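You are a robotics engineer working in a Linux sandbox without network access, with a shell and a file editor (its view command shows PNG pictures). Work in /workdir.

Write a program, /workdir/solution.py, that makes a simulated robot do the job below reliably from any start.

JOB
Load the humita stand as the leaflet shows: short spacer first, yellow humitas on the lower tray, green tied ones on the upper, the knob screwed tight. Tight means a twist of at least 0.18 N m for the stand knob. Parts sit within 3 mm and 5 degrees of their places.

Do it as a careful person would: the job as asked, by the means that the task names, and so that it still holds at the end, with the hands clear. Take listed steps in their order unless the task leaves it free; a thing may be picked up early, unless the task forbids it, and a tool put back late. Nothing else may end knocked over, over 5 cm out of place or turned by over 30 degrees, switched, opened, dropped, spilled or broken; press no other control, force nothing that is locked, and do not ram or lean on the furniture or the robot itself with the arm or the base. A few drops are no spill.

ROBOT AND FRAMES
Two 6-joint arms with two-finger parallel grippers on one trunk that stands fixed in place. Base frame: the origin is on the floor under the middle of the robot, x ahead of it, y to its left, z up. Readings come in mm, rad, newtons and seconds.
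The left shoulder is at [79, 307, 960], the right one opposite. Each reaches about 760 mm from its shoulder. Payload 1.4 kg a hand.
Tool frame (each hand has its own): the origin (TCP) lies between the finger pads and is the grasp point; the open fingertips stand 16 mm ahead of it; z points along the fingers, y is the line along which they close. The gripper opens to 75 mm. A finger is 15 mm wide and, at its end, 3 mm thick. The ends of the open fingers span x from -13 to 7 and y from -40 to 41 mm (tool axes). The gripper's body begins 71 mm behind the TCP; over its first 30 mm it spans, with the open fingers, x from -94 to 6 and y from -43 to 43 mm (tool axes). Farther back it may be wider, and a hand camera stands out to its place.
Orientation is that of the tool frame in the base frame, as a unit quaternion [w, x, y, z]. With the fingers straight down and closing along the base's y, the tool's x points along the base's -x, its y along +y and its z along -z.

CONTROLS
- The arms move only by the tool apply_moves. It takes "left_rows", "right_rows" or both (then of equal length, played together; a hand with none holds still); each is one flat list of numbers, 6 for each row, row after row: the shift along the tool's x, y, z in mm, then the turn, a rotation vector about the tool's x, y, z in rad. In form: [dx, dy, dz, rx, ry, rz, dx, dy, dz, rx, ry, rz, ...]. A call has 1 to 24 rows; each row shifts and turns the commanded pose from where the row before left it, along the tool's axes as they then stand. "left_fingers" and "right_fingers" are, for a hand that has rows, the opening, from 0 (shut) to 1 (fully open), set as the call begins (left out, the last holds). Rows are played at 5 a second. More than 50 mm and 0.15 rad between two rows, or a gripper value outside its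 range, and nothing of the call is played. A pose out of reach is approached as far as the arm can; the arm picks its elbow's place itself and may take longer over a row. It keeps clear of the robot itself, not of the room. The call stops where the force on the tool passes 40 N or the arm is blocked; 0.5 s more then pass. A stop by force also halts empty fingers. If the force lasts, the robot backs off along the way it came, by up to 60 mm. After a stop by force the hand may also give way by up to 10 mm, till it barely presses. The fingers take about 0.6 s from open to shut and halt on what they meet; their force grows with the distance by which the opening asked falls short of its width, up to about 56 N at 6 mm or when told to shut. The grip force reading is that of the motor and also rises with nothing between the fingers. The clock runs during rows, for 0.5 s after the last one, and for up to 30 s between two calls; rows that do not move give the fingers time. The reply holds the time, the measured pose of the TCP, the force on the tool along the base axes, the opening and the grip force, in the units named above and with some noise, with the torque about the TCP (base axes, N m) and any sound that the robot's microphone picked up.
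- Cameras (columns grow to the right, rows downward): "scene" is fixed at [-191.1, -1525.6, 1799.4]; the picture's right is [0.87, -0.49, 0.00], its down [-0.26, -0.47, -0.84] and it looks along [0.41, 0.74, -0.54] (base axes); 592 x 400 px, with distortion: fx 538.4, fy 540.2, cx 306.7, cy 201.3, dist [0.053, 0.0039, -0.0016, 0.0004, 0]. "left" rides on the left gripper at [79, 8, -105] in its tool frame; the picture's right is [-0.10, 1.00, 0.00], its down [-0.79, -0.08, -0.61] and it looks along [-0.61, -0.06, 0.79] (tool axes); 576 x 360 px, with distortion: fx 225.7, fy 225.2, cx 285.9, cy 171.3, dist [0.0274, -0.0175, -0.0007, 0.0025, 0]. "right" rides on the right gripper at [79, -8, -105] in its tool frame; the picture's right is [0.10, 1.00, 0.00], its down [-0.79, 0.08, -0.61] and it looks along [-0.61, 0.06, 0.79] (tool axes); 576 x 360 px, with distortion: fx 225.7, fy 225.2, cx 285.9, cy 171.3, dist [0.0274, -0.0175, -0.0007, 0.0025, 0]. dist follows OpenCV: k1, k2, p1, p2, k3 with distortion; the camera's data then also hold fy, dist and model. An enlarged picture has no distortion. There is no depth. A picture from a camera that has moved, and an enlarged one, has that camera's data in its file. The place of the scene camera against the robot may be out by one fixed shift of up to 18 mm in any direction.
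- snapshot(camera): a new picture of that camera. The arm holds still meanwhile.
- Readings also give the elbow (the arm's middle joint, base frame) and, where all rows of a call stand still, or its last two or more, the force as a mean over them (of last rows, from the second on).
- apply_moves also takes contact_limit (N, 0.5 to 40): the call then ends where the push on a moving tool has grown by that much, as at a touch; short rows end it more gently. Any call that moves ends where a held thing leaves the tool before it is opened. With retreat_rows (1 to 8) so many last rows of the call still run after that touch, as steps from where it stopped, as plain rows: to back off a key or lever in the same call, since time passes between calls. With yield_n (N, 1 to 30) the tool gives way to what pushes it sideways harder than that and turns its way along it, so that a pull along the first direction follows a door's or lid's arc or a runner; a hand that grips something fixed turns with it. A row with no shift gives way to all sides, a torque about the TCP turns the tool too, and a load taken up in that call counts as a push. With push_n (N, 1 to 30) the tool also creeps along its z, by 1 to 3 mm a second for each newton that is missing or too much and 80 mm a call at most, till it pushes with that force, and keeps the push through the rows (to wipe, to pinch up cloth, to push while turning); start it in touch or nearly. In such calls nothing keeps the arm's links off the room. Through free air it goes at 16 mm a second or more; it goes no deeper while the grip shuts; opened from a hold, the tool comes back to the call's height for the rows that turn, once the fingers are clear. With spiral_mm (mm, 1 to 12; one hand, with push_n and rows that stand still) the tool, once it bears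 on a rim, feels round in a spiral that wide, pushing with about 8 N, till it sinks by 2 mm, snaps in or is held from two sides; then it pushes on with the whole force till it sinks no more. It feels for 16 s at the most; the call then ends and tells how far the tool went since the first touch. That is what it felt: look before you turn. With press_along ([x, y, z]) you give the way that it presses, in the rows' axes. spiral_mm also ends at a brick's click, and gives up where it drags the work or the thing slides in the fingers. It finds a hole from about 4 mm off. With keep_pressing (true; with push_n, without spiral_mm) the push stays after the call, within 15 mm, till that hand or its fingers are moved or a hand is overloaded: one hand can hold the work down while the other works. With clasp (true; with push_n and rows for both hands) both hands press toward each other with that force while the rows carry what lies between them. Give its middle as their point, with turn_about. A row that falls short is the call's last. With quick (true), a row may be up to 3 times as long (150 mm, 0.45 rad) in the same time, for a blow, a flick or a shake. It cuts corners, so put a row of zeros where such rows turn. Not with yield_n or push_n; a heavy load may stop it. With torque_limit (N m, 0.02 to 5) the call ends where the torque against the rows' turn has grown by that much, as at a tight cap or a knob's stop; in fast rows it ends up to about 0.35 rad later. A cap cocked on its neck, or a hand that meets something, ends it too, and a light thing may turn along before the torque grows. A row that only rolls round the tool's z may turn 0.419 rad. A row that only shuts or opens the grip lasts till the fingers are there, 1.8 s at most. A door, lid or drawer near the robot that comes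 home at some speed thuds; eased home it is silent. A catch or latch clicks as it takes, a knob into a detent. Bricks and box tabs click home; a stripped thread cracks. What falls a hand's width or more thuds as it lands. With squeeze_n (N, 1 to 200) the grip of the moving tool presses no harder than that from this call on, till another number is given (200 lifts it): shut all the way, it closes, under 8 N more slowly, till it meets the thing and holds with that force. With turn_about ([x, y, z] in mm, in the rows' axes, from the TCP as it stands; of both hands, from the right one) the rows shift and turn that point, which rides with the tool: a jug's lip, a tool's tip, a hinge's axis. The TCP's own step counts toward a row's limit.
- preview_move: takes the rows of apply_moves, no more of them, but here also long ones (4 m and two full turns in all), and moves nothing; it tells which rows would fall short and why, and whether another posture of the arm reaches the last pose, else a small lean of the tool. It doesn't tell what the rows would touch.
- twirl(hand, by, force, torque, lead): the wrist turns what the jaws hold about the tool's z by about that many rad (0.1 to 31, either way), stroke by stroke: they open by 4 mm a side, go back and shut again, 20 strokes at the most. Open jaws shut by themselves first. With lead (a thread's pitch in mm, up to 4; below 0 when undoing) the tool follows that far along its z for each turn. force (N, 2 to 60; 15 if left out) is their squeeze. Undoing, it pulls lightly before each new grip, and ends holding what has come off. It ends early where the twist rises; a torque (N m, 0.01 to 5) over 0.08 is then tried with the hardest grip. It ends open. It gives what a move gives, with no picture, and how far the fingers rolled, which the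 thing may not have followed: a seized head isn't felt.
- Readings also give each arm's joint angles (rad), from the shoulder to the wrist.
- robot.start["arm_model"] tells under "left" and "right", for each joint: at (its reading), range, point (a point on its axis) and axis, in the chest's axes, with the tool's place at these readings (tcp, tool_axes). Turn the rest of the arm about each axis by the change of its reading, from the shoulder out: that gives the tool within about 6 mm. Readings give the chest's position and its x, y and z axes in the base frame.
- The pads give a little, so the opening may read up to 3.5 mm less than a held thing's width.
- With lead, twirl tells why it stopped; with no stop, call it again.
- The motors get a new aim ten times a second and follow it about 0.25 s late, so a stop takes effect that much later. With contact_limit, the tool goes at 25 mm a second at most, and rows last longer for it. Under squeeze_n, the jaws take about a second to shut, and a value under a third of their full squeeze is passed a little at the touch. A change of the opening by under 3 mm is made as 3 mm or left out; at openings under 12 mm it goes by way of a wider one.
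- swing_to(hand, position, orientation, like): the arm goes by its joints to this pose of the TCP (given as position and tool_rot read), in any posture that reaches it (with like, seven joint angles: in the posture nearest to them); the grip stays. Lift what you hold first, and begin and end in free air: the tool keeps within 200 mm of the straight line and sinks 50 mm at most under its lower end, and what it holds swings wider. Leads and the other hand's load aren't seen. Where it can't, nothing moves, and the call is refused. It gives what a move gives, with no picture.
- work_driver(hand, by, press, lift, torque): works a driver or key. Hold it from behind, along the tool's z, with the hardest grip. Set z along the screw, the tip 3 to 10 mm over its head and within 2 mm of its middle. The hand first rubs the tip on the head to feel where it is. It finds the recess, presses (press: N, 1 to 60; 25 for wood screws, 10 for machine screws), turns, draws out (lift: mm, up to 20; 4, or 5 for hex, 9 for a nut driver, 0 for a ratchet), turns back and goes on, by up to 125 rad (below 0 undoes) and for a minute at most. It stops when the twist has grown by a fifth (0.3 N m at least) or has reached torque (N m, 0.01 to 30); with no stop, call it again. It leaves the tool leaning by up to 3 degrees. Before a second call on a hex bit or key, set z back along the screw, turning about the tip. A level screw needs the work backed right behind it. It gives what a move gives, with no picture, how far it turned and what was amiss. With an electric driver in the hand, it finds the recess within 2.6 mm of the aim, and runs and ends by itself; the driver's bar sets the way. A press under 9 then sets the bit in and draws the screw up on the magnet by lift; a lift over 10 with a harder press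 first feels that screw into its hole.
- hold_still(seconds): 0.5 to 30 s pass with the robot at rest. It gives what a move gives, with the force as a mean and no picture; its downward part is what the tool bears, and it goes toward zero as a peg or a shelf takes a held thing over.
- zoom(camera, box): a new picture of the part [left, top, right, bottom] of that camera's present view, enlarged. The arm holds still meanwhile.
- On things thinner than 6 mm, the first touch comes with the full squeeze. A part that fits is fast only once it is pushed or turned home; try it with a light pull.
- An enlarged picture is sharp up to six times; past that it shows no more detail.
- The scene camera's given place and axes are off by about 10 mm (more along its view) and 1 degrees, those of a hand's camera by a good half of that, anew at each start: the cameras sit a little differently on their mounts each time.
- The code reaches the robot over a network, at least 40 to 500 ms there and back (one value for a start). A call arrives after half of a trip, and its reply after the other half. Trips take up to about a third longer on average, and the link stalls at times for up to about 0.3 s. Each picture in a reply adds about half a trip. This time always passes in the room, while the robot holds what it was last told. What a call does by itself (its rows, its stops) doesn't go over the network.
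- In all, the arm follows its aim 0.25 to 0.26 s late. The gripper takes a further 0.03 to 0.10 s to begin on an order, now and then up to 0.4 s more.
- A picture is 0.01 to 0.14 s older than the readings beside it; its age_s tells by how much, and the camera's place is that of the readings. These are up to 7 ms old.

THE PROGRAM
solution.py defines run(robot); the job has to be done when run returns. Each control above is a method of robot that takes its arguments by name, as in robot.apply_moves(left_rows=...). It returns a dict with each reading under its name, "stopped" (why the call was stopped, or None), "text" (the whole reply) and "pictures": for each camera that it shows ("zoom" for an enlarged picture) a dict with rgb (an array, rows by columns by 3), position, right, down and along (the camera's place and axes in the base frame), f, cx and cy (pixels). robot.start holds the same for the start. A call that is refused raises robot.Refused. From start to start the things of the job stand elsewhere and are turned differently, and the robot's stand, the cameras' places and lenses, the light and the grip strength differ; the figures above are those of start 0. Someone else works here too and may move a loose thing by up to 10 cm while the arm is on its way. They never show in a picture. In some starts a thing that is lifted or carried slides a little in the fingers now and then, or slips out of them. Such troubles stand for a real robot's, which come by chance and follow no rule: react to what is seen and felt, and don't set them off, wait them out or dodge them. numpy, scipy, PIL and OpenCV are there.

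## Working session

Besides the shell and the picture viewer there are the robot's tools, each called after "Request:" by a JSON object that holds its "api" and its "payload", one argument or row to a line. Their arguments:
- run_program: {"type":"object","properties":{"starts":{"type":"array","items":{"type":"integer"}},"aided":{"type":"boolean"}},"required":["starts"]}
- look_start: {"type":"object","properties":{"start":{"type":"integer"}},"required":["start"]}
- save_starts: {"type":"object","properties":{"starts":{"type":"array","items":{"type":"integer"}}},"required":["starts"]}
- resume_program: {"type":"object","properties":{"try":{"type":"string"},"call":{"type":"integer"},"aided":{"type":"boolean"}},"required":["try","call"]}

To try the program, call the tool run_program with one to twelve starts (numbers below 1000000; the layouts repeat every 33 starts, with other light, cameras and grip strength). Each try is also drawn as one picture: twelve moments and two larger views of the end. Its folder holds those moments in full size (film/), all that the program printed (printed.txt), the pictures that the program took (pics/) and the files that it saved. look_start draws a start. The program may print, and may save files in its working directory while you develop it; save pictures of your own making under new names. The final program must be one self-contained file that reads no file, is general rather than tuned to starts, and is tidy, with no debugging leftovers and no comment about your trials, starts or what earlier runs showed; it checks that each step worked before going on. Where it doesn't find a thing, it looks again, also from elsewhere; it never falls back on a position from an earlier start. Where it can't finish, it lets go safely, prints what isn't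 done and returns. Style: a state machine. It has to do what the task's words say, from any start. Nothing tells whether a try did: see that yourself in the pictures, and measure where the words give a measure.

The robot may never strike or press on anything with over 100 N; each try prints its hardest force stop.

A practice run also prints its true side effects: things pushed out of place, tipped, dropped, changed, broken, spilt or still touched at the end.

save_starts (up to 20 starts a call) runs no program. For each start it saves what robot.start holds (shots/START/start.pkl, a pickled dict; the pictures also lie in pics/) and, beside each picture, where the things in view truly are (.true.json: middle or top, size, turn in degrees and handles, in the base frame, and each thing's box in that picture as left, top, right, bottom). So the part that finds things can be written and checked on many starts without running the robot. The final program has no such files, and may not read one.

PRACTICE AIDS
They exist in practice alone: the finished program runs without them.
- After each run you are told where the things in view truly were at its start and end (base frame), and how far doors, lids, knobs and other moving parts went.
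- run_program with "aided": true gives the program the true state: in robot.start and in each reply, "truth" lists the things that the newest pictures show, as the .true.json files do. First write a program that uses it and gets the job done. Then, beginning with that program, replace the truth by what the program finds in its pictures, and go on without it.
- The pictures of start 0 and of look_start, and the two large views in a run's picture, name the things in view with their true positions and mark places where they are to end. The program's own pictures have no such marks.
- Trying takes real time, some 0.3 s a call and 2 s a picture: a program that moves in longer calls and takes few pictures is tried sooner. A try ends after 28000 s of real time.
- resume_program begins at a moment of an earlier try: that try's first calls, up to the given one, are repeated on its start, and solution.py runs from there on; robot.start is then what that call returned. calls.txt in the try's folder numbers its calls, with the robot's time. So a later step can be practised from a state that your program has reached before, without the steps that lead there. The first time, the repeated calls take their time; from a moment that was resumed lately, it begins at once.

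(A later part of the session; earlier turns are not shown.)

Request:
{"api": "run_program", "payload": {
  "starts": [0,2,5,6,8,9,11,14,15,16,17,18],
  "aided": true
}}

```text
start 0: the program did not end by itself; ended at 147 s after 102 calls; force stops 0; side effects: none; picture: runs/027_start0/film.png
truly, at the start (base frame, mm): steamer stand foot middle [722.0, -109.0, 813.0], turned 55.0 degrees; short spacer middle [568.0, -55.0, 751.0], turned 159.0 degrees; steamer tray middle [693.0, 148.0, 755.0], turned -177.0 degrees; cheese humita middle [470.0, -10.0, 758.0], turned 1.0 degrees; cheese humita middle [473.0, 68.0, 758.0], turned -6.0 degrees; cheese humita middle [476.0, 146.0, 758.0], turned 0.0 degrees; cheese humita middle [432.0, 259.0, 758.0], turned -63.0 degrees; long spacer middle [562.0, -199.0, 758.0], turned -172.0 degrees; steamer tray middle [697.0, -520.0, 755.0], turned 5.0 degrees; sweet humita middle [561.0, -280.0, 756.0], turned 4.0 degrees; sweet humita middle [427.0, -145.0, 752.0], turned -138.0 degrees; sweet humita middle [485.0, -436.0, 758.0], turned 10.0 degrees; sweet humita middle [468.0, -582.0, 757.0], turned -85.0 degrees; stand knob middle [577.0, -127.0, 756.0], turned -70.0 degrees; sweet humita board middle [480.0, -398.0, 743.0], turned -82.0 degrees; cheese humita board middle [474.0, 107.0, 743.0], turned -92.0 degrees
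truly, at the end (base frame, mm): steamer stand foot middle [722.0, -109.0, 813.0], turned 55.0 degrees; short spacer middle [568.0, -55.0, 751.0], turned 159.0 degrees; steamer tray middle [693.0, 148.0, 755.0], turned -177.0 degrees; cheese humita middle [470.0, -10.0, 758.0], turned 1.0 degrees; cheese humita middle [473.0, 68.0, 758.0], turned -6.0 degrees; cheese humita middle [476.0, 146.0, 758.0], turned 0.0 degrees; cheese humita middle [432.0, 259.0, 758.0], turned -63.0 degrees; long spacer middle [562.0, -199.0, 758.0], turned -172.0 degrees; steamer tray middle [697.0, -520.0, 755.0], turned 5.0 degrees; sweet humita middle [561.0, -280.0, 756.0], turned 4.0 degrees; sweet humita middle [427.0, -145.0, 752.0], turned -138.0 degrees; sweet humita middle [485.0, -436.0, 758.0], turned 10.0 degrees; sweet humita middle [468.0, -582.0, 757.0], turned -85.0 degrees; stand knob middle [577.0, -127.0, 756.0], turned -70.0 degrees; cheese humita board middle [474.0, 107.0, 743.0], turned -92.0 degrees; sweet humita board middle [480.0, -398.0, 743.0], turned -82.0 degrees

start 2: the program did not end by itself; ended at 208 s after 103 calls; force stops 0; side effects: none; picture: runs/027_start2/film.png
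truly, at the start (base frame, mm): steamer stand foot middle [565.0, 66.0, 813.0], turned 171.0 degrees; short spacer middle [447.0, 116.0, 751.0], turned -148.0 degrees; steamer tray middle [568.0, 306.0, 755.0], turned -80.0 degrees; cheese humita middle [331.0, -140.0, 758.0], turned -56.0 degrees; cheese humita middle [340.0, 236.0, 758.0], turned 28.0 degrees; cheese humita middle [344.0, 341.0, 758.0], turned -24.0 degrees; cheese humita middle [370.0, 473.0, 752.0], turned -64.0 degrees; long spacer middle [621.0, -90.0, 758.0], turned -65.0 degrees; steamer tray middle [591.0, -331.0, 755.0], turned -87.0 degrees; sweet humita middle [500.0, -115.0, 752.0], turned -96.0 degrees; sweet humita middle [323.0, 3.0, 752.0], turned 107.0 degrees; sweet humita middle [365.0, -265.0, 758.0], turned 4.0 degrees; sweet humita middle [338.0, -385.0, 758.0], turned -47.0 degrees; stand knob middle [398.0, 3.0, 756.0], turned 147.0 degrees; sweet humita board middle [363.0, -226.0, 743.0], turned -88.0 degrees; cheese humita board middle [362.0, 245.0, 743.0], turned -90.0 degrees
truly, at the end (base frame, mm): steamer stand foot middle [565.0, 66.0, 813.0], turned 171.0 degrees; short spacer middle [447.0, 116.0, 751.0], turned -148.0 degrees; steamer tray middle [568.0, 306.0, 755.0], turned -80.0 degrees; cheese humita middle [331.0, -140.0, 758.0], turned -56.0 degrees; cheese humita middle [340.0, 236.0, 758.0], turned 28.0 degrees; cheese humita middle [344.0, 341.0, 758.0], turned -24.0 degrees; cheese humita middle [370.0, 473.0, 752.0], turned -64.0 degrees; long spacer middle [621.0, -90.0, 758.0], turned -65.0 degrees; steamer tray middle [591.0, -331.0, 755.0], turned -87.0 degrees; sweet humita middle [500.0, -115.0, 752.0], turned -96.0 degrees; sweet humita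 middle [323.0, 3.0, 752.0], turned 107.0 degrees; sweet humita middle [365.0, -265.0, 758.0], turned 4.0 degrees; sweet humita middle [338.0, -385.0, 758.0], turned -47.0 degrees; stand knob middle [398.0, 3.0, 756.0], turned 147.0 degrees; cheese humita board middle [362.0, 245.0, 743.0], turned -90.0 degrees; sweet humita board middle [363.0, -226.0, 743.0], turned -88.0 degrees

start 5: the program ran to its end; ended at 389 s after 176 calls; force stops 0; side effects: yard humita is still touched; picture: runs/027_start5/film.png
truly, at the start (base frame, mm): steamer stand foot middle [718.0, -111.0, 813.0], turned 50.0 degrees; short spacer middle [586.0, -113.0, 751.0], turned -147.0 degrees; steamer tray middle [669.0, 163.0, 755.0], turned -89.0 degrees; cheese humita middle [466.0, 223.0, 758.0], turned -2.0 degrees; cheese humita middle [460.0, 144.0, 758.0], turned -6.0 degrees; cheese humita middle [490.0, 315.0, 758.0], turned -104.0 degrees; cheese humita middle [403.0, 304.0, 757.0], turned 76.0 degrees; long spacer middle [464.0, -39.0, 758.0], turned 58.0 degrees; steamer tray middle [686.0, -428.0, 755.0], turned -95.0 degrees; sweet humita middle [396.0, -105.0, 752.0], turned -87.0 degrees; sweet humita middle [478.0, -299.0, 758.0], turned -8.0 degrees; sweet humita middle [473.0, -377.0, 758.0], turned -2.0 degrees; sweet humita middle [488.0, -472.0, 758.0], turned -118.0 degrees; stand knob middle [538.0, -59.0, 756.0], turned 9.0 degrees; cheese humita board middle [461.0, 182.0, 743.0], turned -92.0 degrees; sweet humita board middle [475.0, -338.0, 743.0], turned -94.0 degrees
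truly, at the end (base frame, mm): steamer stand foot middle [718.0, -111.0, 813.0], turned 50.0 degrees; short spacer middle [586.0, -113.0, 751.0], turned -147.0 degrees; steamer tray middle [669.0, 163.0, 755.0], turned -89.0 degrees; cheese humita middle [466.0, 223.0, 758.0], turned -2.0 degrees; cheese humita middle [460.0, 144.0, 758.0], turned -6.0 degrees; cheese humita middle [490.0, 315.0, 758.0], turned -104.0 degrees; cheese humita middle [403.0, 304.0, 757.0], turned 76.0 degrees; long spacer middle [464.0, -39.0, 758.0], turned 58.0 degrees; steamer tray middle [686.0, -428.0, 755.0], turned -95.0 degrees; sweet humita middle [395.0, -106.0, 758.0], turned -86.0 degrees; sweet humita middle [478.0, -299.0, 758.0], turned -8.0 degrees; sweet humita middle [473.0, -377.0, 758.0], turned -2.0 degrees; sweet humita middle [488.0, -472.0, 758.0], turned -118.0 degrees; stand knob middle [538.0, -59.0, 756.0], turned 9.0 degrees; sweet humita board middle [475.0, -338.0, 743.0], turned -94.0 degrees; cheese humita board middle [461.0, 182.0, 743.0], turned -92.0 degrees

start 6: the program ran to its end; ended at 442 s after 176 calls; force stops 0; side effects: yard humita is still touched; picture: runs/027_start6/film.png
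truly, at the start (base frame, mm): steamer stand foot middle [623.0, 19.0, 813.0], turned 115.0 degrees; short spacer middle [695.0, -117.0, 751.0], turned -55.0 degrees; steamer tray middle [626.0, 290.0, 755.0], turned -92.0 degrees; cheese humita middle [357.0, 59.0, 756.0], turned 97.0 degrees; cheese humita middle [417.0, 175.0, 758.0], turned -30.0 degrees; cheese humita middle [419.0, 284.0, 758.0], turned 2.0 degrees; cheese humita middle [427.0, 455.0, 752.0], turned -176.0 degrees; long spacer middle [592.0, -108.0, 758.0], turned -16.0 degrees; steamer tray middle [617.0, -321.0, 755.0], turned -97.0 degrees; sweet humita middle [426.0, -129.0, 758.0], turned 177.0 degrees; sweet humita middle [405.0, -211.0, 758.0], turned -4.0 degrees; sweet humita middle [405.0, -289.0, 758.0], turned 2.0 degrees; sweet humita middle [376.0, -417.0, 758.0], turned -110.0 degrees; stand knob middle [437.0, 40.0, 756.0], turned -29.0 degrees; sweet humita board middle [405.0, -250.0, 743.0], turned -90.0 degrees; cheese humita board middle [419.0, 245.0, 743.0], turned -90.0 degrees
truly, at the end (base frame, mm): steamer stand foot middle [623.0, 19.0, 813.0], turned 115.0 degrees; short spacer middle [695.0, -117.0, 751.0], turned -55.0 degrees; steamer tray middle [626.0, 290.0, 755.0], turned -92.0 degrees; cheese humita middle [357.0, 59.0, 756.0], turned 97.0 degrees; cheese humita middle [417.0, 175.0, 758.0], turned -30.0 degrees; cheese humita middle [419.0, 284.0, 758.0], turned 2.0 degrees; cheese humita middle [427.0, 455.0, 752.0], turned -176.0 degrees; long spacer middle [592.0, -108.0, 758.0], turned -16.0 degrees; steamer tray middle [617.0, -321.0, 755.0], turned -97.0 degrees; sweet humita middle [425.0, -129.0, 762.0], turned 177.0 degrees; sweet humita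 middle [405.0, -211.0, 758.0], turned -4.0 degrees; sweet humita middle [405.0, -289.0, 758.0], turned 2.0 degrees; sweet humita middle [376.0, -417.0, 758.0], turned -110.0 degrees; stand knob middle [437.0, 40.0, 756.0], turned -29.0 degrees; sweet humita board middle [405.0, -250.0, 743.0], turned -90.0 degrees; cheese humita board middle [419.0, 245.0, 743.0], turned -90.0 degrees

start 8: the program ran to its end; ended at 309 s after 175 calls; force stops 0; side effects: yard humita is still touched; picture: runs/027_start8/film.png
truly, at the start (base frame, mm): steamer stand foot middle [714.0, -121.0, 813.0], turned -136.0 degrees; short spacer middle [548.0, -201.0, 751.0], turned 100.0 degrees; steamer tray middle [674.0, 139.0, 755.0], turned -2.0 degrees; cheese humita middle [465.0, -60.0, 758.0], turned 4.0 degrees; cheese humita middle [464.0, 18.0, 758.0], turned -3.0 degrees; cheese humita middle [462.0, 96.0, 758.0], turned 3.0 degrees; cheese humita middle [457.0, 228.0, 756.0], turned -178.0 degrees; long spacer middle [578.0, -104.0, 758.0], turned 21.0 degrees; steamer tray middle [687.0, -455.0, 755.0], turned -101.0 degrees; sweet humita middle [469.0, -382.0, 758.0], turned -128.0 degrees; sweet humita middle [721.0, -269.0, 752.0], turned 4.0 degrees; sweet humita middle [555.0, -686.0, 752.0], turned -22.0 degrees; sweet humita middle [457.0, -505.0, 758.0], turned -3.0 degrees; stand knob middle [520.0, -143.0, 756.0], turned -69.0 degrees; sweet humita board middle [459.0, -388.0, 743.0], turned -91.0 degrees; cheese humita board middle [463.0, 57.0, 743.0], turned -89.0 degrees
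truly, at the end (base frame, mm): steamer stand foot middle [714.0, -121.0, 813.0], turned -136.0 degrees; short spacer middle [548.0, -201.0, 751.0], turned 100.0 degrees; steamer tray middle [674.0, 139.0, 755.0], turned -2.0 degrees; cheese humita middle [465.0, -60.0, 758.0], turned 4.0 degrees; cheese humita middle [464.0, 18.0, 758.0], turned -3.0 degrees; cheese humita middle [462.0, 96.0, 758.0], turned 3.0 degrees; cheese humita middle [457.0, 228.0, 756.0], turned -178.0 degrees; long spacer middle [578.0, -104.0, 758.0], turned 21.0 degrees; steamer tray middle [687.0, -455.0, 755.0], turned -101.0 degrees; sweet humita middle [471.0, -382.0, 762.0], turned -129.0 degrees; sweet humita middle [721.0, -269.0, 752.0], turned 4.0 degrees; sweet humita middle [457.0, -504.0, 758.0], turned -3.0 degrees; stand knob middle [520.0, -143.0, 756.0], turned -69.0 degrees; sweet humita board middle [459.0, -388.0, 743.0], turned -91.0 degrees; cheese humita board middle [463.0, 57.0, 743.0], turned -89.0 degrees

start 9: the program did not end by itself; ended at 168 s after 103 calls; force stops 0; side effects: none; picture: runs/027_start9/film.png
truly, at the start (base frame, mm): steamer stand foot middle [603.0, -173.0, 813.0], turned -80.0 degrees; short spacer middle [548.0, -35.0, 751.0], turned -87.0 degrees; steamer tray middle [587.0, 165.0, 755.0], turned -100.0 degrees; cheese humita middle [364.0, -14.0, 758.0], turned 3.0 degrees; cheese humita middle [363.0, 64.0, 758.0], turned -4.0 degrees; cheese humita middle [363.0, 142.0, 758.0], turned 2.0 degrees; cheese humita middle [355.0, 331.0, 752.0], turned 93.0 degrees; long spacer middle [491.0, -141.0, 758.0], turned -12.0 degrees; steamer tray middle [598.0, -402.0, 755.0], turned -176.0 degrees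; sweet humita middle [406.0, -207.0, 758.0], turned -74.0 degrees; sweet humita middle [366.0, -334.0, 758.0], turned 0.0 degrees; sweet humita middle [328.0, -458.0, 758.0], turned -56.0 degrees; sweet humita middle [401.0, -575.0, 752.0], turned 41.0 degrees; stand knob middle [462.0, -67.0, 756.0], turned 47.0 degrees; sweet humita board middle [369.0, -373.0, 743.0], turned -86.0 degrees; cheese humita board middle [363.0, 103.0, 743.0], turned -90.0 degrees
truly, at the end (base frame, mm): steamer stand foot middle [603.0, -173.0, 813.0], turned -80.0 degrees; short spacer middle [548.0, -35.0, 751.0], turned -87.0 degrees; steamer tray middle [587.0, 165.0, 755.0], turned -100.0 degrees; cheese humita middle [364.0, -14.0, 758.0], turned 3.0 degrees; cheese humita middle [363.0, 64.0, 758.0], turned -4.0 degrees; cheese humita middle [363.0, 142.0, 758.0], turned 2.0 degrees; cheese humita middle [355.0, 331.0, 752.0], turned 93.0 degrees; long spacer middle [491.0, -141.0, 758.0], turned -12.0 degrees; steamer tray middle [598.0, -402.0, 755.0], turned -176.0 degrees; sweet humita middle [406.0, -207.0, 758.0], turned -74.0 degrees; sweet humita middle [366.0, -334.0, 758.0], turned 0.0 degrees; sweet humita middle [328.0, -458.0, 758.0], turned -56.0 degrees; sweet humita middle [401.0, -575.0, 752.0], turned 41.0 degrees; stand knob middle [462.0, -67.0, 756.0], turned 47.0 degrees; cheese humita board middle [363.0, 103.0, 743.0], turned -90.0 degrees; sweet humita board middle [369.0, -373.0, 743.0], turned -86.0 degrees

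start 11: the program ran to its end; ended at 347 s after 176 calls; force stops 0; side effects: yard humita is still touched; picture: runs/027_start11/film.png
truly, at the start (base frame, mm): steamer stand foot middle [571.0, 50.0, 813.0], turned -84.0 degrees; short spacer middle [349.0, 88.0, 751.0], turned 168.0 degrees; steamer tray middle [528.0, 442.0, 755.0], turned 2.0 degrees; cheese humita middle [277.0, 106.0, 756.0], turned -119.0 degrees; cheese humita middle [327.0, 260.0, 758.0], turned -4.0 degrees; cheese humita middle [507.0, 233.0, 752.0], turned -141.0 degrees; cheese humita middle [331.0, 445.0, 758.0], turned 77.0 degrees; long spacer middle [267.0, 21.0, 758.0], turned 121.0 degrees; steamer tray middle [543.0, -346.0, 755.0], turned -92.0 degrees; sweet humita middle [413.0, -81.0, 752.0], turned -89.0 degrees; sweet humita middle [305.0, -162.0, 758.0], turned 65.0 degrees; sweet humita middle [529.0, -94.0, 752.0], turned 176.0 degrees; sweet humita middle [322.0, -420.0, 752.0], turned 19.0 degrees; stand knob middle [416.0, 113.0, 756.0], turned -97.0 degrees; cheese humita board middle [327.0, 299.0, 743.0], turned -90.0 degrees; sweet humita board middle [305.0, -177.0, 743.0], turned -88.0 degrees
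truly, at the end (base frame, mm): steamer stand foot middle [571.0, 50.0, 813.0], turned -84.0 degrees; short spacer middle [349.0, 88.0, 751.0], turned 168.0 degrees; steamer tray middle [528.0, 442.0, 755.0], turned 2.0 degrees; cheese humita middle [277.0, 106.0, 756.0], turned -119.0 degrees; cheese humita middle [327.0, 260.0, 758.0], turned -4.0 degrees; cheese humita middle [507.0, 233.0, 752.0], turned -141.0 degrees; cheese humita middle [331.0, 445.0, 758.0], turned 77.0 degrees; long spacer middle [267.0, 21.0, 758.0], turned 121.0 degrees; steamer tray middle [543.0, -346.0, 755.0], turned -92.0 degrees; sweet humita middle [412.0, -80.0, 757.0], turned -89.0 degrees; sweet humita middle [305.0, -162.0, 758.0], turned 65.0 degrees; sweet humita middle [529.0, -94.0, 752.0], turned 176.0 degrees; stand knob middle [416.0, 113.0, 756.0], turned -97.0 degrees; sweet humita board middle [305.0, -177.0, 743.0], turned -88.0 degrees; cheese humita board middle [327.0, 299.0, 743.0], turned -90.0 degrees; leaflet middle [787.0, 78.0, 873.0], turned -92.0 degrees

start 14: the program ran to its end; ended at 865 s after 373 calls; force stops 0; side effects: yard humita is still touched; picture: runs/027_start14/film.png
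truly, at the start (base frame, mm): steamer stand foot middle [544.0, -39.0, 813.0], turned 44.0 degrees; short spacer middle [577.0, 118.0, 751.0], turned -109.0 degrees; steamer tray middle [579.0, 373.0, 755.0], turned 0.0 degrees; cheese humita middle [401.0, 115.0, 758.0], turned -93.0 degrees; cheese humita middle [359.0, 231.0, 758.0], turned 0.0 degrees; cheese humita middle [487.0, 147.0, 752.0], turned -86.0 degrees; cheese humita middle [329.0, 401.0, 758.0], turned 85.0 degrees; long spacer middle [325.0, 62.0, 758.0], turned 134.0 degrees; steamer tray middle [577.0, -328.0, 755.0], turned -78.0 degrees; sweet humita middle [349.0, -106.0, 758.0], turned -130.0 degrees; sweet humita middle [361.0, -195.0, 758.0], turned -5.0 degrees; sweet humita middle [339.0, -284.0, 758.0], turned -158.0 degrees; sweet humita middle [304.0, -411.0, 757.0], turned 80.0 degrees; stand knob middle [381.0, -14.0, 756.0], turned -86.0 degrees; sweet humita board middle [361.0, -234.0, 743.0], turned -91.0 degrees; cheese humita board middle [356.0, 270.0, 743.0], turned -86.0 degrees
truly, at the end (base frame, mm): steamer stand foot middle [522.0, -70.0, 813.0], turned -14.0 degrees; steamer tray middle [522.0, -70.0, 791.0], turned -18.0 degrees; cheese humita middle [398.0, 113.0, 764.0], turned -93.0 degrees; cheese humita middle [359.0, 231.0, 758.0], turned 0.0 degrees; cheese humita middle [487.0, 147.0, 752.0], turned -86.0 degrees; cheese humita middle [329.0, 401.0, 758.0], turned 85.0 degrees; long spacer middle [325.0, 62.0, 758.0], turned 134.0 degrees; steamer tray middle [577.0, -328.0, 755.0], turned -78.0 degrees; sweet humita middle [349.0, -106.0, 758.0], turned -130.0 degrees; sweet humita middle [361.0, -195.0, 758.0], turned -5.0 degrees; sweet humita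 middle [339.0, -284.0, 758.0], turned -158.0 degrees; sweet humita middle [304.0, -411.0, 757.0], turned 80.0 degrees; stand knob middle [381.0, -14.0, 756.0], turned -86.0 degrees; cheese humita board middle [356.0, 270.0, 743.0], turned -86.0 degrees; sweet humita board middle [361.0, -234.0, 743.0], turned -91.0 degrees; leaflet middle [829.0, 58.0, 873.0], turned -91.0 degrees

start 15: the program ran to its end; ended at 854 s after 471 calls; force stops 0; side effects: steam sleeve is still touched; picture: runs/027_start15/film.png
truly, at the start (base frame, mm): steamer stand foot middle [720.0, -47.0, 813.0], turned 162.0 degrees; short spacer middle [595.0, -62.0, 751.0], turned -130.0 degrees; steamer tray middle [716.0, 381.0, 755.0], turned -176.0 degrees; cheese humita middle [649.0, 131.0, 752.0], turned 120.0 degrees; cheese humita middle [451.0, 227.0, 758.0], turned -5.0 degrees; cheese humita middle [498.0, 336.0, 758.0], turned 151.0 degrees; cheese humita middle [437.0, 445.0, 756.0], turned -157.0 degrees; long spacer middle [473.0, -50.0, 758.0], turned -119.0 degrees; steamer tray middle [698.0, -315.0, 755.0], turned -93.0 degrees; sweet humita middle [485.0, 114.0, 758.0], turned -15.0 degrees; sweet humita middle [439.0, -139.0, 758.0], turned 87.0 degrees; sweet humita middle [534.0, -502.0, 752.0], turned -168.0 degrees; sweet humita middle [488.0, -327.0, 758.0], turned -97.0 degrees; stand knob middle [514.0, 23.0, 756.0], turned -137.0 degrees; sweet humita board middle [462.0, -245.0, 743.0], turned -90.0 degrees; cheese humita board middle [452.0, 266.0, 743.0], turned -91.0 degrees
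truly, at the end (base frame, mm): steamer stand foot middle [720.0, -47.0, 813.0], turned 162.0 degrees; short spacer middle [595.0, -62.0, 751.0], turned -130.0 degrees; steamer tray middle [716.0, 381.0, 755.0], turned -176.0 degrees; cheese humita middle [649.0, 131.0, 752.0], turned 120.0 degrees; cheese humita middle [451.0, 227.0, 758.0], turned -5.0 degrees; cheese humita middle [498.0, 336.0, 758.0], turned 151.0 degrees; cheese humita middle [437.0, 445.0, 756.0], turned -157.0 degrees; long spacer middle [475.0, -50.0, 758.0], turned -114.0 degrees; steamer tray middle [698.0, -315.0, 755.0], turned -93.0 degrees; sweet humita middle [485.0, 114.0, 758.0], turned -15.0 degrees; sweet humita middle [439.0, -139.0, 758.0], turned 87.0 degrees; sweet humita middle [534.0, -502.0, 752.0], turned -168.0 degrees; sweet humita middle [488.0, -327.0, 758.0], turned -97.0 degrees; stand knob middle [514.0, 23.0, 756.0], turned -137.0 degrees; sweet humita board middle [462.0, -245.0, 743.0], turned -90.0 degrees; cheese humita board middle [452.0, 266.0, 743.0], turned -91.0 degrees

start 16: the program ran to its end; ended at 367 s after 178 calls; force stops 0; side effects: yard humita is still touched; picture: runs/027_start16/film.png
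truly, at the start (base frame, mm): steamer stand foot middle [559.0, -135.0, 813.0], turned -87.0 degrees; short spacer middle [475.0, 13.0, 751.0], turned 101.0 degrees; steamer tray middle [600.0, 288.0, 755.0], turned -82.0 degrees; cheese humita middle [638.0, -6.0, 752.0], turned 176.0 degrees; cheese humita middle [379.0, 132.0, 758.0], turned -1.0 degrees; cheese humita middle [375.0, 210.0, 758.0], turned 5.0 degrees; cheese humita middle [340.0, 340.0, 757.0], turned 172.0 degrees; long spacer middle [573.0, 62.0, 758.0], turned -48.0 degrees; steamer tray middle [601.0, -349.0, 755.0], turned -90.0 degrees; sweet humita middle [327.0, -56.0, 752.0], turned 4.0 degrees; sweet humita middle [367.0, -329.0, 758.0], turned -1.0 degrees; sweet humita middle [369.0, -544.0, 756.0], turned -155.0 degrees; sweet humita middle [411.0, -196.0, 757.0], turned 14.0 degrees; stand knob middle [410.0, -121.0, 756.0], turned -11.0 degrees; cheese humita board middle [377.0, 171.0, 743.0], turned -87.0 degrees; sweet humita board middle [369.0, -368.0, 743.0], turned -87.0 degrees
truly, at the end (base frame, mm): steamer stand foot middle [559.0, -135.0, 813.0], turned -87.0 degrees; short spacer middle [475.0, 13.0, 751.0], turned 101.0 degrees; steamer tray middle [600.0, 288.0, 755.0], turned -82.0 degrees; cheese humita middle [638.0, -6.0, 752.0], turned 176.0 degrees; cheese humita middle [379.0, 132.0, 758.0], turned -1.0 degrees; cheese humita middle [375.0, 210.0, 758.0], turned 5.0 degrees; cheese humita middle [340.0, 340.0, 757.0], turned 172.0 degrees; long spacer middle [573.0, 62.0, 758.0], turned -48.0 degrees; steamer tray middle [601.0, -349.0, 755.0], turned -90.0 degrees; sweet humita middle [326.0, -55.0, 757.0], turned 4.0 degrees; sweet humita middle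 [367.0, -329.0, 758.0], turned -1.0 degrees; sweet humita middle [369.0, -544.0, 756.0], turned -155.0 degrees; sweet humita middle [411.0, -196.0, 757.0], turned 14.0 degrees; stand knob middle [410.0, -121.0, 756.0], turned -11.0 degrees; cheese humita board middle [377.0, 171.0, 743.0], turned -87.0 degrees; sweet humita board middle [369.0, -368.0, 743.0], turned -87.0 degrees

start 17: the program ran to its end; ended at 315 s after 176 calls; force stops 0; side effects: yard humita is still touched; yard humita does not stay where it was left; picture: runs/027_start17/film.png
truly, at the start (base frame, mm): steamer stand foot middle [614.0, -135.0, 813.0], turned -95.0 degrees; short spacer middle [496.0, -194.0, 751.0], turned 35.0 degrees; steamer tray middle [627.0, 156.0, 755.0], turned -89.0 degrees; cheese humita middle [480.0, -56.0, 757.0], turned 95.0 degrees; cheese humita middle [380.0, 6.0, 758.0], turned 110.0 degrees; cheese humita middle [416.0, 119.0, 758.0], turned 3.0 degrees; cheese humita middle [431.0, 232.0, 758.0], turned -84.0 degrees; long spacer middle [437.0, -200.0, 758.0], turned 119.0 degrees; steamer tray middle [633.0, -463.0, 755.0], turned -100.0 degrees; sweet humita middle [401.0, -295.0, 758.0], turned 175.0 degrees; sweet humita middle [414.0, -360.0, 758.0], turned -6.0 degrees; sweet humita middle [379.0, -494.0, 758.0], turned -105.0 degrees; sweet humita middle [446.0, -538.0, 758.0], turned 93.0 degrees; stand knob middle [533.0, -256.0, 756.0], turned 165.0 degrees; sweet humita board middle [412.0, -399.0, 743.0], turned -92.0 degrees; cheese humita board middle [416.0, 80.0, 743.0], turned -89.0 degrees
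truly, at the end (base frame, mm): steamer stand foot middle [614.0, -135.0, 813.0], turned -95.0 degrees; short spacer middle [496.0, -194.0, 751.0], turned 35.0 degrees; steamer tray middle [627.0, 156.0, 755.0], turned -89.0 degrees; cheese humita middle [477.0, -57.0, 763.0], turned 98.0 degrees; cheese humita middle [380.0, 6.0, 758.0], turned 110.0 degrees; cheese humita middle [416.0, 119.0, 758.0], turned 3.0 degrees; cheese humita middle [431.0, 232.0, 758.0], turned -84.0 degrees; long spacer middle [437.0, -200.0, 758.0], turned 119.0 degrees; steamer tray middle [633.0, -463.0, 755.0], turned -100.0 degrees; sweet humita middle [401.0, -295.0, 758.0], turned 175.0 degrees; sweet humita middle [414.0, -360.0, 758.0], turned -6.0 degrees; sweet humita middle [379.0, -494.0, 758.0], turned -105.0 degrees; sweet humita middle [446.0, -538.0, 758.0], turned 93.0 degrees; stand knob middle [533.0, -256.0, 756.0], turned 165.0 degrees; cheese humita board middle [416.0, 80.0, 743.0], turned -89.0 degrees; sweet humita board middle [412.0, -399.0, 743.0], turned -92.0 degrees

start 18: the program ran to its end; ended at 330 s after 178 calls; force stops 0; side effects: steam sleeve is still touched; picture: runs/027_start18/film.png
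truly, at the start (base frame, mm): steamer stand foot middle [661.0, 26.0, 813.0], turned -105.0 degrees; short spacer middle [545.0, 79.0, 751.0], turned 163.0 degrees; steamer tray middle [657.0, 300.0, 755.0], turned -88.0 degrees; cheese humita middle [405.0, 48.0, 758.0], turned -114.0 degrees; cheese humita middle [412.0, 156.0, 758.0], turned -4.0 degrees; cheese humita middle [369.0, 221.0, 758.0], turned 174.0 degrees; cheese humita middle [356.0, 342.0, 758.0], turned 116.0 degrees; long spacer middle [490.0, -46.0, 758.0], turned 39.0 degrees; steamer tray middle [633.0, -403.0, 755.0], turned 0.0 degrees; sweet humita middle [369.0, -155.0, 758.0], turned -170.0 degrees; sweet humita middle [413.0, -271.0, 758.0], turned -4.0 degrees; sweet humita middle [418.0, -357.0, 758.0], turned -162.0 degrees; sweet humita middle [404.0, -460.0, 758.0], turned 178.0 degrees; stand knob middle [660.0, -145.0, 756.0], turned -169.0 degrees; sweet humita board middle [413.0, -310.0, 743.0], turned -90.0 degrees; cheese humita board middle [412.0, 195.0, 743.0], turned -90.0 degrees
truly, at the end (base frame, mm): steamer stand foot middle [661.0, 26.0, 813.0], turned -105.0 degrees; short spacer middle [545.0, 79.0, 751.0], turned 163.0 degrees; steamer tray middle [657.0, 300.0, 755.0], turned -88.0 degrees; cheese humita middle [405.0, 48.0, 758.0], turned -114.0 degrees; cheese humita middle [412.0, 156.0, 758.0], turned -4.0 degrees; cheese humita middle [369.0, 221.0, 758.0], turned 174.0 degrees; cheese humita middle [356.0, 342.0, 758.0], turned 116.0 degrees; long spacer middle [488.0, -44.0, 759.0], turned 39.0 degrees; steamer tray middle [633.0, -403.0, 755.0], turned 0.0 degrees; sweet humita middle [369.0, -155.0, 758.0], turned -170.0 degrees; sweet humita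 middle [413.0, -271.0, 758.0], turned -4.0 degrees; sweet humita middle [418.0, -357.0, 758.0], turned -162.0 degrees; sweet humita middle [404.0, -460.0, 758.0], turned 178.0 degrees; stand knob middle [660.0, -145.0, 756.0], turned -169.0 degrees; cheese humita board middle [412.0, 195.0, 743.0], turned -90.0 degrees; sweet humita board middle [413.0, -310.0, 743.0], turned -90.0 degrees
```

```bash
cd /workdir; for s in 0 2 9; do echo "--- $s"; cat runs/027_start$s/printed.txt | tail -5; tail -4 runs/027_start$s/log.txt; done; for s in 5 15; do echo "--- $s"; tail -45 runs/027_start$s/log.txt | cut -c1-220; done; free -m; cat /sys/fs/cgroup/memory.max; cat /sys/fs/cgroup/memory.events
```

```text
--- 0
#### call 0 t=0 calibrate
  cal True [13, 12] 0.23
#### call 77 t=120 survey
--- 2
#### call 0 t=0 calibrate
  cal True [14, 14] 0.34
#### call 78 t=138 survey
--- 9
#### call 0 t=0 calibrate
  cal True [14, 13] 0.30
#### call 78 t=131 survey
--- 5
                ~~~^^^
  File "solution.py", line 2323, in recover
    self.hands.withdraw(self.cell.active)
    ~~~~~~~~~~~~~~~~~~~^^^^^^^^^^^^^^^^^^
  File "solution.py", line 2155, in withdraw
    self.put(arm, level(arm.held.pose))
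    ~~~~~~~~^^^^^^^^^^^^^^^^^^^^^^^^^^^
  File "solution.py", line 2029, in put
    self.set_down(arm, target)
    ~~~~~~~~~~~~~^^^^^^^^^^^^^
  File "solution.py", line 2019, in set_down
    arm.settle(T, *(1.1, 2.0) if fine else (3.0, 1.5), point=centre)
    ~~~~~~~~~~^^^^^^^^^^^^^^^^^^^^^^^^^^^^^^^^^^^^^^^^^^^^^^^^^^^^^^
  File "solution.py", line 2403, in new
    def new(*a,**k): return f(lambda:old(*a,**k),*a,**k)
                            ~^^^^^^^^^^^^^^^^^^^^^^^^^^^
TypeError: _() takes 3 positional arguments but 5 were given

Trouble: _() takes 3 positional arguments but 5 were given
#### call 172 t=381 finish
Not done: short spacer, tray, yellow humita, long spacer, tray, green humita, knob, tightening the knob
  inhand 174 [-0.  0.  0.] [ 0. -0. -0.]  [100.   67.1] w 43.20 tilt [1]
EXC Traceback (most recent call last):
  File "solution.py", line 2482, in new
    try: return old(s)
                ~~~^^^
  File "solution.py", line 2331, in finish
    self.hands.withdraw(self.cell.active)
    ~~~~~~~~~~~~~~~~~~~^^^^^^^^^^^^^^^^^^
  File "solution.py", line 2155, in withdraw
    self.put(arm, level(arm.held.pose))
    ~~~~~~~~^^^^^^^^^^^^^^^^^^^^^^^^^^^
  File "solution.py", line 2029, in put
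    self.set_down(arm, target)
    ~~~~~~~~~~~~~^^^^^^^^^^^^^
  File "solution.py", line 2019, in set_down
    arm.settle(T, *(1.1, 2.0) if fine else (3.0, 1.5), point=centre)
    ~~~~~~~~~~^^^^^^^^^^^^^^^^^^^^^^^^^^^^^^^^^^^^^^^^^^^^^^^^^^^^^^
  File "solution.py", line 2403, in new
    def new(*a,**k): return f(lambda:old(*a,**k),*a,**k)
                            ~^^^^^^^^^^^^^^^^^^^^^^^^^^^
TypeError: _() takes 3 positional arguments but 5 were given

Trouble: _() takes 3 positional arguments but 5 were given
#### end call 176 t=388 real 1215 done False troubles 16
--- 15
                ~~~^^^
  File "solution.py", line 2323, in recover
    self.hands.withdraw(self.cell.active)
    ~~~~~~~~~~~~~~~~~~~^^^^^^^^^^^^^^^^^^
  File "solution.py", line 2155, in withdraw
    self.put(arm, level(arm.held.pose))
    ~~~~~~~~^^^^^^^^^^^^^^^^^^^^^^^^^^^
  File "solution.py", line 2029, in put
    self.set_down(arm, target)
    ~~~~~~~~~~~~~^^^^^^^^^^^^^
  File "solution.py", line 2019, in set_down
    arm.settle(T, *(1.1, 2.0) if fine else (3.0, 1.5), point=centre)
    ~~~~~~~~~~^^^^^^^^^^^^^^^^^^^^^^^^^^^^^^^^^^^^^^^^^^^^^^^^^^^^^^
  File "solution.py", line 2403, in new
    def new(*a,**k): return f(lambda:old(*a,**k),*a,**k)
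                            ~^^^^^^^^^^^^^^^^^^^^^^^^^^^
TypeError: _() takes 3 positional arguments but 5 were given

Trouble: _() takes 3 positional arguments but 5 were given
#### call 467 t=848 finish
Not done: short spacer, tray, yellow humita, long spacer, tray, green humita, knob, tightening the knob
  inhand 469 NONE  [] w 23.40 tilt [1]
EXC Traceback (most recent call last):
  File "solution.py", line 2482, in new
    try: return old(s)
                ~~~^^^
  File "solution.py", line 2331, in finish
    self.hands.withdraw(self.cell.active)
    ~~~~~~~~~~~~~~~~~~~^^^^^^^^^^^^^^^^^^
  File "solution.py", line 2155, in withdraw
    self.put(arm, level(arm.held.pose))
    ~~~~~~~~^^^^^^^^^^^^^^^^^^^^^^^^^^^
  File "solution.py", line 2029, in put
    self.set_down(arm, target)
    ~~~~~~~~~~~~~^^^^^^^^^^^^^
  File "solution.py", line 2019, in set_down
    arm.settle(T, *(1.1, 2.0) if fine else (3.0, 1.5), point=centre)
    ~~~~~~~~~~^^^^^^^^^^^^^^^^^^^^^^^^^^^^^^^^^^^^^^^^^^^^^^^^^^^^^^
  File "solution.py", line 2403, in new
    def new(*a,**k): return f(lambda:old(*a,**k),*a,**k)
                            ~^^^^^^^^^^^^^^^^^^^^^^^^^^^
TypeError: _() takes 3 positional arguments but 5 were given

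Trouble: _() takes 3 positional arguments but 5 were given
#### end call 471 t=854 real 1704 done False troubles 16
               total        used        free      shared  buff/cache   available
Mem:            3984         349        2971          13         890        3635
Swap:              0           0           0cat: /sys/fs/cgroup/memory.max: No such file or directory
cat: /sys/fs/cgroup/memory.events: No such file or directory
```

```bash
cd /workdir && dmesg 2>/dev/null | tail -8; grep -h "^####" runs/027_start*/log.txt | grep -E "survey|choose" | head -40; for s in 14 15; do echo "--- $s"; grep -v "^    \|^  File\|^Trace\|^$" runs/027_start$s/log.txt | cut -c1-200 | head -100; done
```

```text
#### call 77 t=120 survey
#### call 77 t=131 survey
#### call 102 t=196 choose
#### call 77 t=153 survey
#### call 102 t=230 choose
#### call 132 t=323 survey
#### call 157 t=363 choose
#### call 176 t=437 choose
#### call 198 t=487 choose
#### call 228 t=560 choose
#### call 245 t=598 survey
#### call 270 t=637 choose
#### call 305 t=725 choose
#### call 388 t=699 survey
#### call 413 t=731 choose
#### call 80 t=140 survey
#### call 105 t=210 choose
#### call 77 t=127 survey
#### call 103 t=172 choose
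#### call 78 t=133 survey
#### call 103 t=169 choose
#### call 78 t=138 survey
#### call 77 t=157 survey
#### call 102 t=203 choose
#### call 77 t=166 survey
#### call 102 t=252 choose
#### call 77 t=136 survey
#### call 102 t=162 choose
#### call 78 t=131 survey
--- 14
#### call 0 t=0 calibrate
  cal True [13, 14] 0.33
#### call 77 t=153 survey
  things bo(349,270) bo(353,-235) tr(571,371) tr(569,-329) fo(536,-40) ye(393,114) ye(321,400) ye(351,230) ye(480,146) gr(340,-107) gr(295,-411) gr(331,-286) gr(352,-197) kn(373,-14) lo(316,60) sh(569
#### call 102 t=230 choose
== foot left tilt 40 cost 0.1 from [535.9 -40.1 739.7] to [514. -72. 740.] yaw -14
  meas 104 [-0.7  1.   0.5] [-0.1  0.4  0. ] 0.97
  meas 106 NONE 0.33
  meas 108 [1.3 0.4 0.2] [-0.1 -0.2 -0. ] 0.99
  meas 110 NONE 0.43
  unsettled 117 [-1.4  1.9 -3.8] [ 0.7  0.5 -0. ] q [-0.7, 0.96, 1.02, 0.59, -0.4, -0.57] lag [ -5.1  29.2 -12.  -21.   15.    6.7]
  gripped 118 13.70 51.80 [ 0.8 -0.1  3.1] [-0.1 -0.3 -0. ]
  meas 128 NONE 0.00
  meas 130 NONE 0.00
Trouble: the foot is not where it was
#### call 130 t=318 recover
#### call 132 t=323 survey
  things bo(349,270) bo(352,-235) tr(571,371) tr(569,-329) fo(601,-100) ye(321,400) ye(394,114) ye(351,230) ye(480,146) gr(340,-107) gr(295,-411) gr(330,-285) gr(352,-197) kn(372,-14) lo(317,61) sh(56
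#### call 157 t=363 choose
== foot right tilt 40 cost 0.1 from [601.4 -99.9 739.9] to [514. -72. 740.] yaw -14
  meas 159 [ 1.  -1.4  0.2] [-0.   0.2  0. ] 0.97
  meas 161 [ 1.3  0.9 -0.1] [ 0.1 -0.   0. ] 0.52
  gripped 164 13.10 52.20 [ 1.  -0.6  1.4] [-0.4 -0.2 -0. ]
  meas 172 [-2.3 -0.8  0.2] [ 0.  -0.2  0. ] 0.97
  edges 176 [0.7 0.8 0.2] [ 0.   0.  27.9] 0.42
#### call 176 t=437 choose
== foot right tilt 40 cost 0.1 from [512.4 -71.5 740. ] to [514. -72. 740.] yaw -14
  meas 178 [-1.3 -0.   0.1] [-0.1 -0.1  0. ] 0.98
  meas 180 [ 1.2  0.3 -0.1] [0.1 0.1 0. ] 0.57
  gripped 186 9.90 51.70 [-0.2  0.1 -0.9] [ 0.1 -0.   0. ]
  meas 194 [-0.3 -0.4  0.2] [ 0.  -0.2  0. ] 0.97
  edges 198 [0.4 1.1 0.1] [-0.  0.  0.] 0.40
#### call 198 t=487 choose
  edges 203 [-1.3 -0.1 -0.2] [0.  0.  0.8] 0.48
== short spacer left tilt 40 cost 0.0 from [569.  116.4 739.4] to [514.6 -71.1 754. ] yaw -14
  meas 205 [-0.7 -1.8  0.7] [-0.   0.1  0. ] 1.00
  meas 207 [1.3 3.4 0.1] [-0.1 -0.1  0. ] 1.00
  gripped 210 23.80 30.10 [ 0.8 -0.5  0.6] [ 0.   0.3 -0.2]
  inhand 212 NONE  [] w 23.80 tilt [1]
  inhand 214 NONE  [] w 23.80 tilt []
  sink 220 True 134 [-1.4  1.1  0.8] [-0.  -0.1 -0. ]
  sink 221 True 118 [-0.5  0.6  2.4] [-0.1 -0.2 -0.1]
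  sink 222 True 95 [ 0.7 -0.2  3.1] [-0.1 -0.2 -0.1]
  sink 223 True 70 [-0.7  0.5  1.9] [-0.  -0.1 -0.1]
  sink 224 True 51 [-0.5  0.6  2.9] [-0.1 -0.2 -0.1]
  edges 228 [-0.1  0.8 -0. ] [ 0. -0.  0.] 0.37
#### call 228 t=560 choose
  edges 232 [ 0.6 -0.2 -0.2] [ 0.  -0.  -0.3] 0.47
== tray left tilt 40 cost 0.0 from [570.8 370.9 740.2] to [515.1 -71.4 776. ] yaw -14
  meas 234 [ 0.9  0.3 -0. ] [-0.1  0.2 -0.6] 188
  meas 236 [-0.4  1.1  0. ] [0. 0. 0.] 143
  gripped 239 26.50 52.60 [-0.5  0.2 -0.3] [ 0.1  0.2 -0.1]
  inhand 241 [-0.3 -0.3 -0.1] [ 0.  -0.1 -0.1] 136 [] w 26.50 tilt [2]
   [242 apply_moves] {'stopped': 'stopped in row 5 (left hand): the held thing left the tool; the commanded pose is now the measured one'}
  send stop 242 stopped in row 5 (left hand): the held thing left  q [0.22, 0.56, 1.51, 0.37, 0.32, 0.38] c [[-0.7, 0.81, 1.0, 0.55, -0.11, -0.17]]
Trouble: the tray is not in the hand
#### call 242 t=593 recover
#### call 245 t=598 survey
  things bo(349,270) bo(352,-235) fo*(515,-71) sh*(515,-71) tr(560,370) tr(569,-329) ye(394,114) ye(321,400) ye(351,230) ye(480,146) gr(340,-107) gr(295,-411) gr(330,-285) gr(352,-197) kn(372,-15) lo(
#### call 270 t=637 choose
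  edges 275 [-0.6 -0.1 -0.1] [-0.   0.   0.3] 0.48
== tray left tilt 40 cost 0.0 from [559.9 369.7 740.1] to [514.5 -71.4 776. ] yaw -14
  meas 277 [ 1.1  0.3 -0. ] [-0.1  0.2 -1. ] 192
  meas 279 [-0.7  1.5  0. ] [0.  0.  0.1] 148
  gripped 284 26.50 51.80 [-0.6  0.2  0.7] [ 0.3  0.3 -0.4]
  inhand 286 [-0.3 -0.3  0.2] [-0. -0. -0.] 129 [] w 26.50 tilt [2]
  inhand 289 NONE 0 [] w 26.30 tilt [1]
  sink 297 True 134 [-0.9  0.1  0.8] [-0.2 -0.1 -0.2]
  sink 298 True 118 [-0.1  0.4 -1.5] [-0.1  0.2  0.1]
  sink 299 True 95 [ 0.1  0.5 -0.9] [-0.   0.3  0.1]
  sink 300 True 70 [-0.2 -0.5  0.9] [-0.2 -0.1  0. ]
  sink 301 True 48 [ 0.3 -0.3  1.4] [-0.2 -0.2  0.1]
  tray 305 [-0.3  0.7 -0. ] [ 0.   0.1 -3. ] 173 z 36.0 tilt 0.1
#### call 305 t=725 choose
== yellow humita right tilt 35 cost 0.6 from [393.7 114.1 744.7] to [585.7 -92.2 779.3] yaw 73
  meas 308 [ 0.  -0.4  0.5] [ 1.9  0.3 -0.3] 1.00
  meas 310 [-0.9  0.1 -0.2] [-1.7 -0.1 -0.4] 1.00
  gripped 313 43.00 6.20 [-0.4 -0.   1.2] [-0.1  0.4  0. ]
  inhand 315 [ 1.1  0.2 -0.4] [ 0.1 -0.6 -0.1]  [88.  71.4] w 43.00 tilt [1]
  inhand 317 [ 0.7 -0.1 -0.3] [-0.1 -0.4 -0.1]  [100.   71.4] w 42.80 tilt [1]
  tray 318 [0.3 0.5 0. ] [-0.1 -0.1  0.1] 113 z 36.0 tilt 0.1
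EXC Traceback (most recent call last):
TypeError: _() takes 3 positional arguments but 5 were given
Trouble: _() takes 3 positional arguments but 5 were given
#### call 320 t=764 recover
  inhand 323 [-0.2  0.1 -0.1] [ 0.  -0.1 -0.1]  [86.  71.4] w 42.80 tilt [1]
EXC Traceback (most recent call last):
TypeError: _() takes 3 positional arguments but 5 were given
Trouble: _() takes 3 positional arguments but 5 were given
#### call 325 t=777 recover
  inhand 327 [-0.  0. -0.] [-0.1  0.   0.1]  [90.  71.4] w 42.80 tilt [1]
EXC Traceback (most recent call last):
TypeError: _() takes 3 positional arguments but 5 were given
Trouble: _() takes 3 positional arguments but 5 were given
#### call 329 t=784 recover
  inhand 331 [-0.   0.   0.2] [0.1 0.  0. ]  [92.  71.4] w 42.80 tilt [1]
EXC Traceback (most recent call last):
TypeError: _() takes 3 positional arguments but 5 were given
Trouble: _() takes 3 positional arguments but 5 were given
#### call 333 t=791 recover
--- 15
#### call 0 t=0 calibrate
  cal False [13, 0] 0.27
Trouble: the pictures of the trays do not tell how the arms stand
#### call 74 t=119 recover
#### call 76 t=124 calibrate
  cal False [25, 0] 0.26
Trouble: the pictures of the trays do not tell how the arms stand
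#### call 152 t=279 recover
#### call 154 t=284 calibrate
  cal False [37, 0] 0.31
Trouble: the pictures of the trays do not tell how the arms stand
#### call 230 t=414 recover
#### call 232 t=419 calibrate
  cal False [49, 0] 0.31
Trouble: the pictures of the trays do not tell how the arms stand
#### call 308 t=549 recover
#### call 310 t=554 calibrate
  cal True [61, 13] 0.29
#### call 388 t=699 survey
  things bo(449,-246) bo(439,269) tr(702,379) tr(683,-315) fo(704,-48) ye(425,444) ye(484,335) ye(635,131) ye(437,228) gr(473,-328) gr(423,-140) gr(472,114) gr(519,-501) kn(501,23) lo(458,-51) sh(581,
#### call 413 t=731 choose
== aside long spacer right tilt 25 cost 0.3 from [458.3 -50.6 739.4] to [ 530. -165.  740.] yaw -15
  meas 416 [-0.5  0.8  0.8] [ 0.2  0.  -0. ] 1.00
  meas 418 [-0.6  0.2 -0. ] [-0.   0.1 -0. ] 1.00
  gripped 421 23.40 29.00 [-0.4 -0.1  0.9] [0.1 0.4 0.4]
  inhand 423 NONE  [] w 23.40 tilt []
  inhand 425 NONE  [] w 23.40 tilt [1]
EXC Traceback (most recent call last):
TypeError: _() takes 3 positional arguments but 5 were given
Trouble: _() takes 3 positional arguments but 5 were given
#### call 427 t=787 recover
  inhand 429 NONE  [] w 23.40 tilt []
EXC Traceback (most recent call last):
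TypeError: _() takes 3 positional arguments but 5 were given
Trouble: _() takes 3 positional arguments but 5 were given
#### call 431 t=794 recover
  inhand 433 NONE  [] w 23.40 tilt []
EXC Traceback (most recent call last):
TypeError: _() takes 3 positional arguments but 5 were given
Trouble: _() takes 3 positional arguments but 5 were given
#### call 435 t=800 recover
  inhand 437 NONE  [] w 23.40 tilt [1]
EXC Traceback (most recent call last):
TypeError: _() takes 3 positional arguments but 5 were given
Trouble: _() takes 3 positional arguments but 5 were given
#### call 439 t=806 recover
  inhand 441 NONE  [] w 23.40 tilt []
EXC Traceback (most recent call last):
TypeError: _() takes 3 positional arguments but 5 were given
Trouble: _() takes 3 positional arguments but 5 were given
#### call 443 t=812 recover
  inhand 445 NONE  [] w 23.40 tilt []
EXC Traceback (most recent call last):
TypeError: _() takes 3 positional arguments but 5 were given
Trouble: _() takes 3 positional arguments but 5 were given
#### call 447 t=818 recover
  inhand 449 NONE  [] w 23.40 tilt []
EXC Traceback (most recent call last):
TypeError: _() takes 3 positional arguments but 5 were given
Trouble: _() takes 3 positional arguments but 5 were given
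#### call 451 t=824 recover
  inhand 453 NONE  [] w 23.40 tilt []
EXC Traceback (most recent call last):
TypeError: _() takes 3 positional arguments but 5 were given
Trouble: _() takes 3 positional arguments but 5 were given
#### call 455 t=830 recover
  inhand 457 NONE  [] w 23.40 tilt []
EXC Traceback (most recent call last):
TypeError: _() takes 3 positional arguments but 5 were given
Trouble: _() takes 3 positional arguments but 5 were given
#### call 459 t=836 recover
  inhand 461 NONE  [] w 23.40 tilt []
EXC Traceback (most recent call last):
TypeError: _() takes 3 positional arguments but 5 were given
Trouble: _() takes 3 positional arguments but 5 were given
#### call 463 t=842 recover
  inhand 465 NONE  [] w 23.40 tilt [2]
EXC Traceback (most recent call last):
TypeError: _() takes 3 positional arguments but 5 were given
Trouble: _() takes 3 positional arguments but 5 were given
#### call 467 t=848 finish
Not done: short spacer, tray, yellow humita, long spacer, tray, green humita, knob, tightening the knob
  inhand 469 NONE  [] w 23.40 tilt [1]
EXC Traceback (most recent call last):
TypeError: _() takes 3 positional arguments but 5 were given
Trouble: _() takes 3 positional arguments but 5 were given
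#### end call 471 t=854 real 1704 done False troubles 16
```

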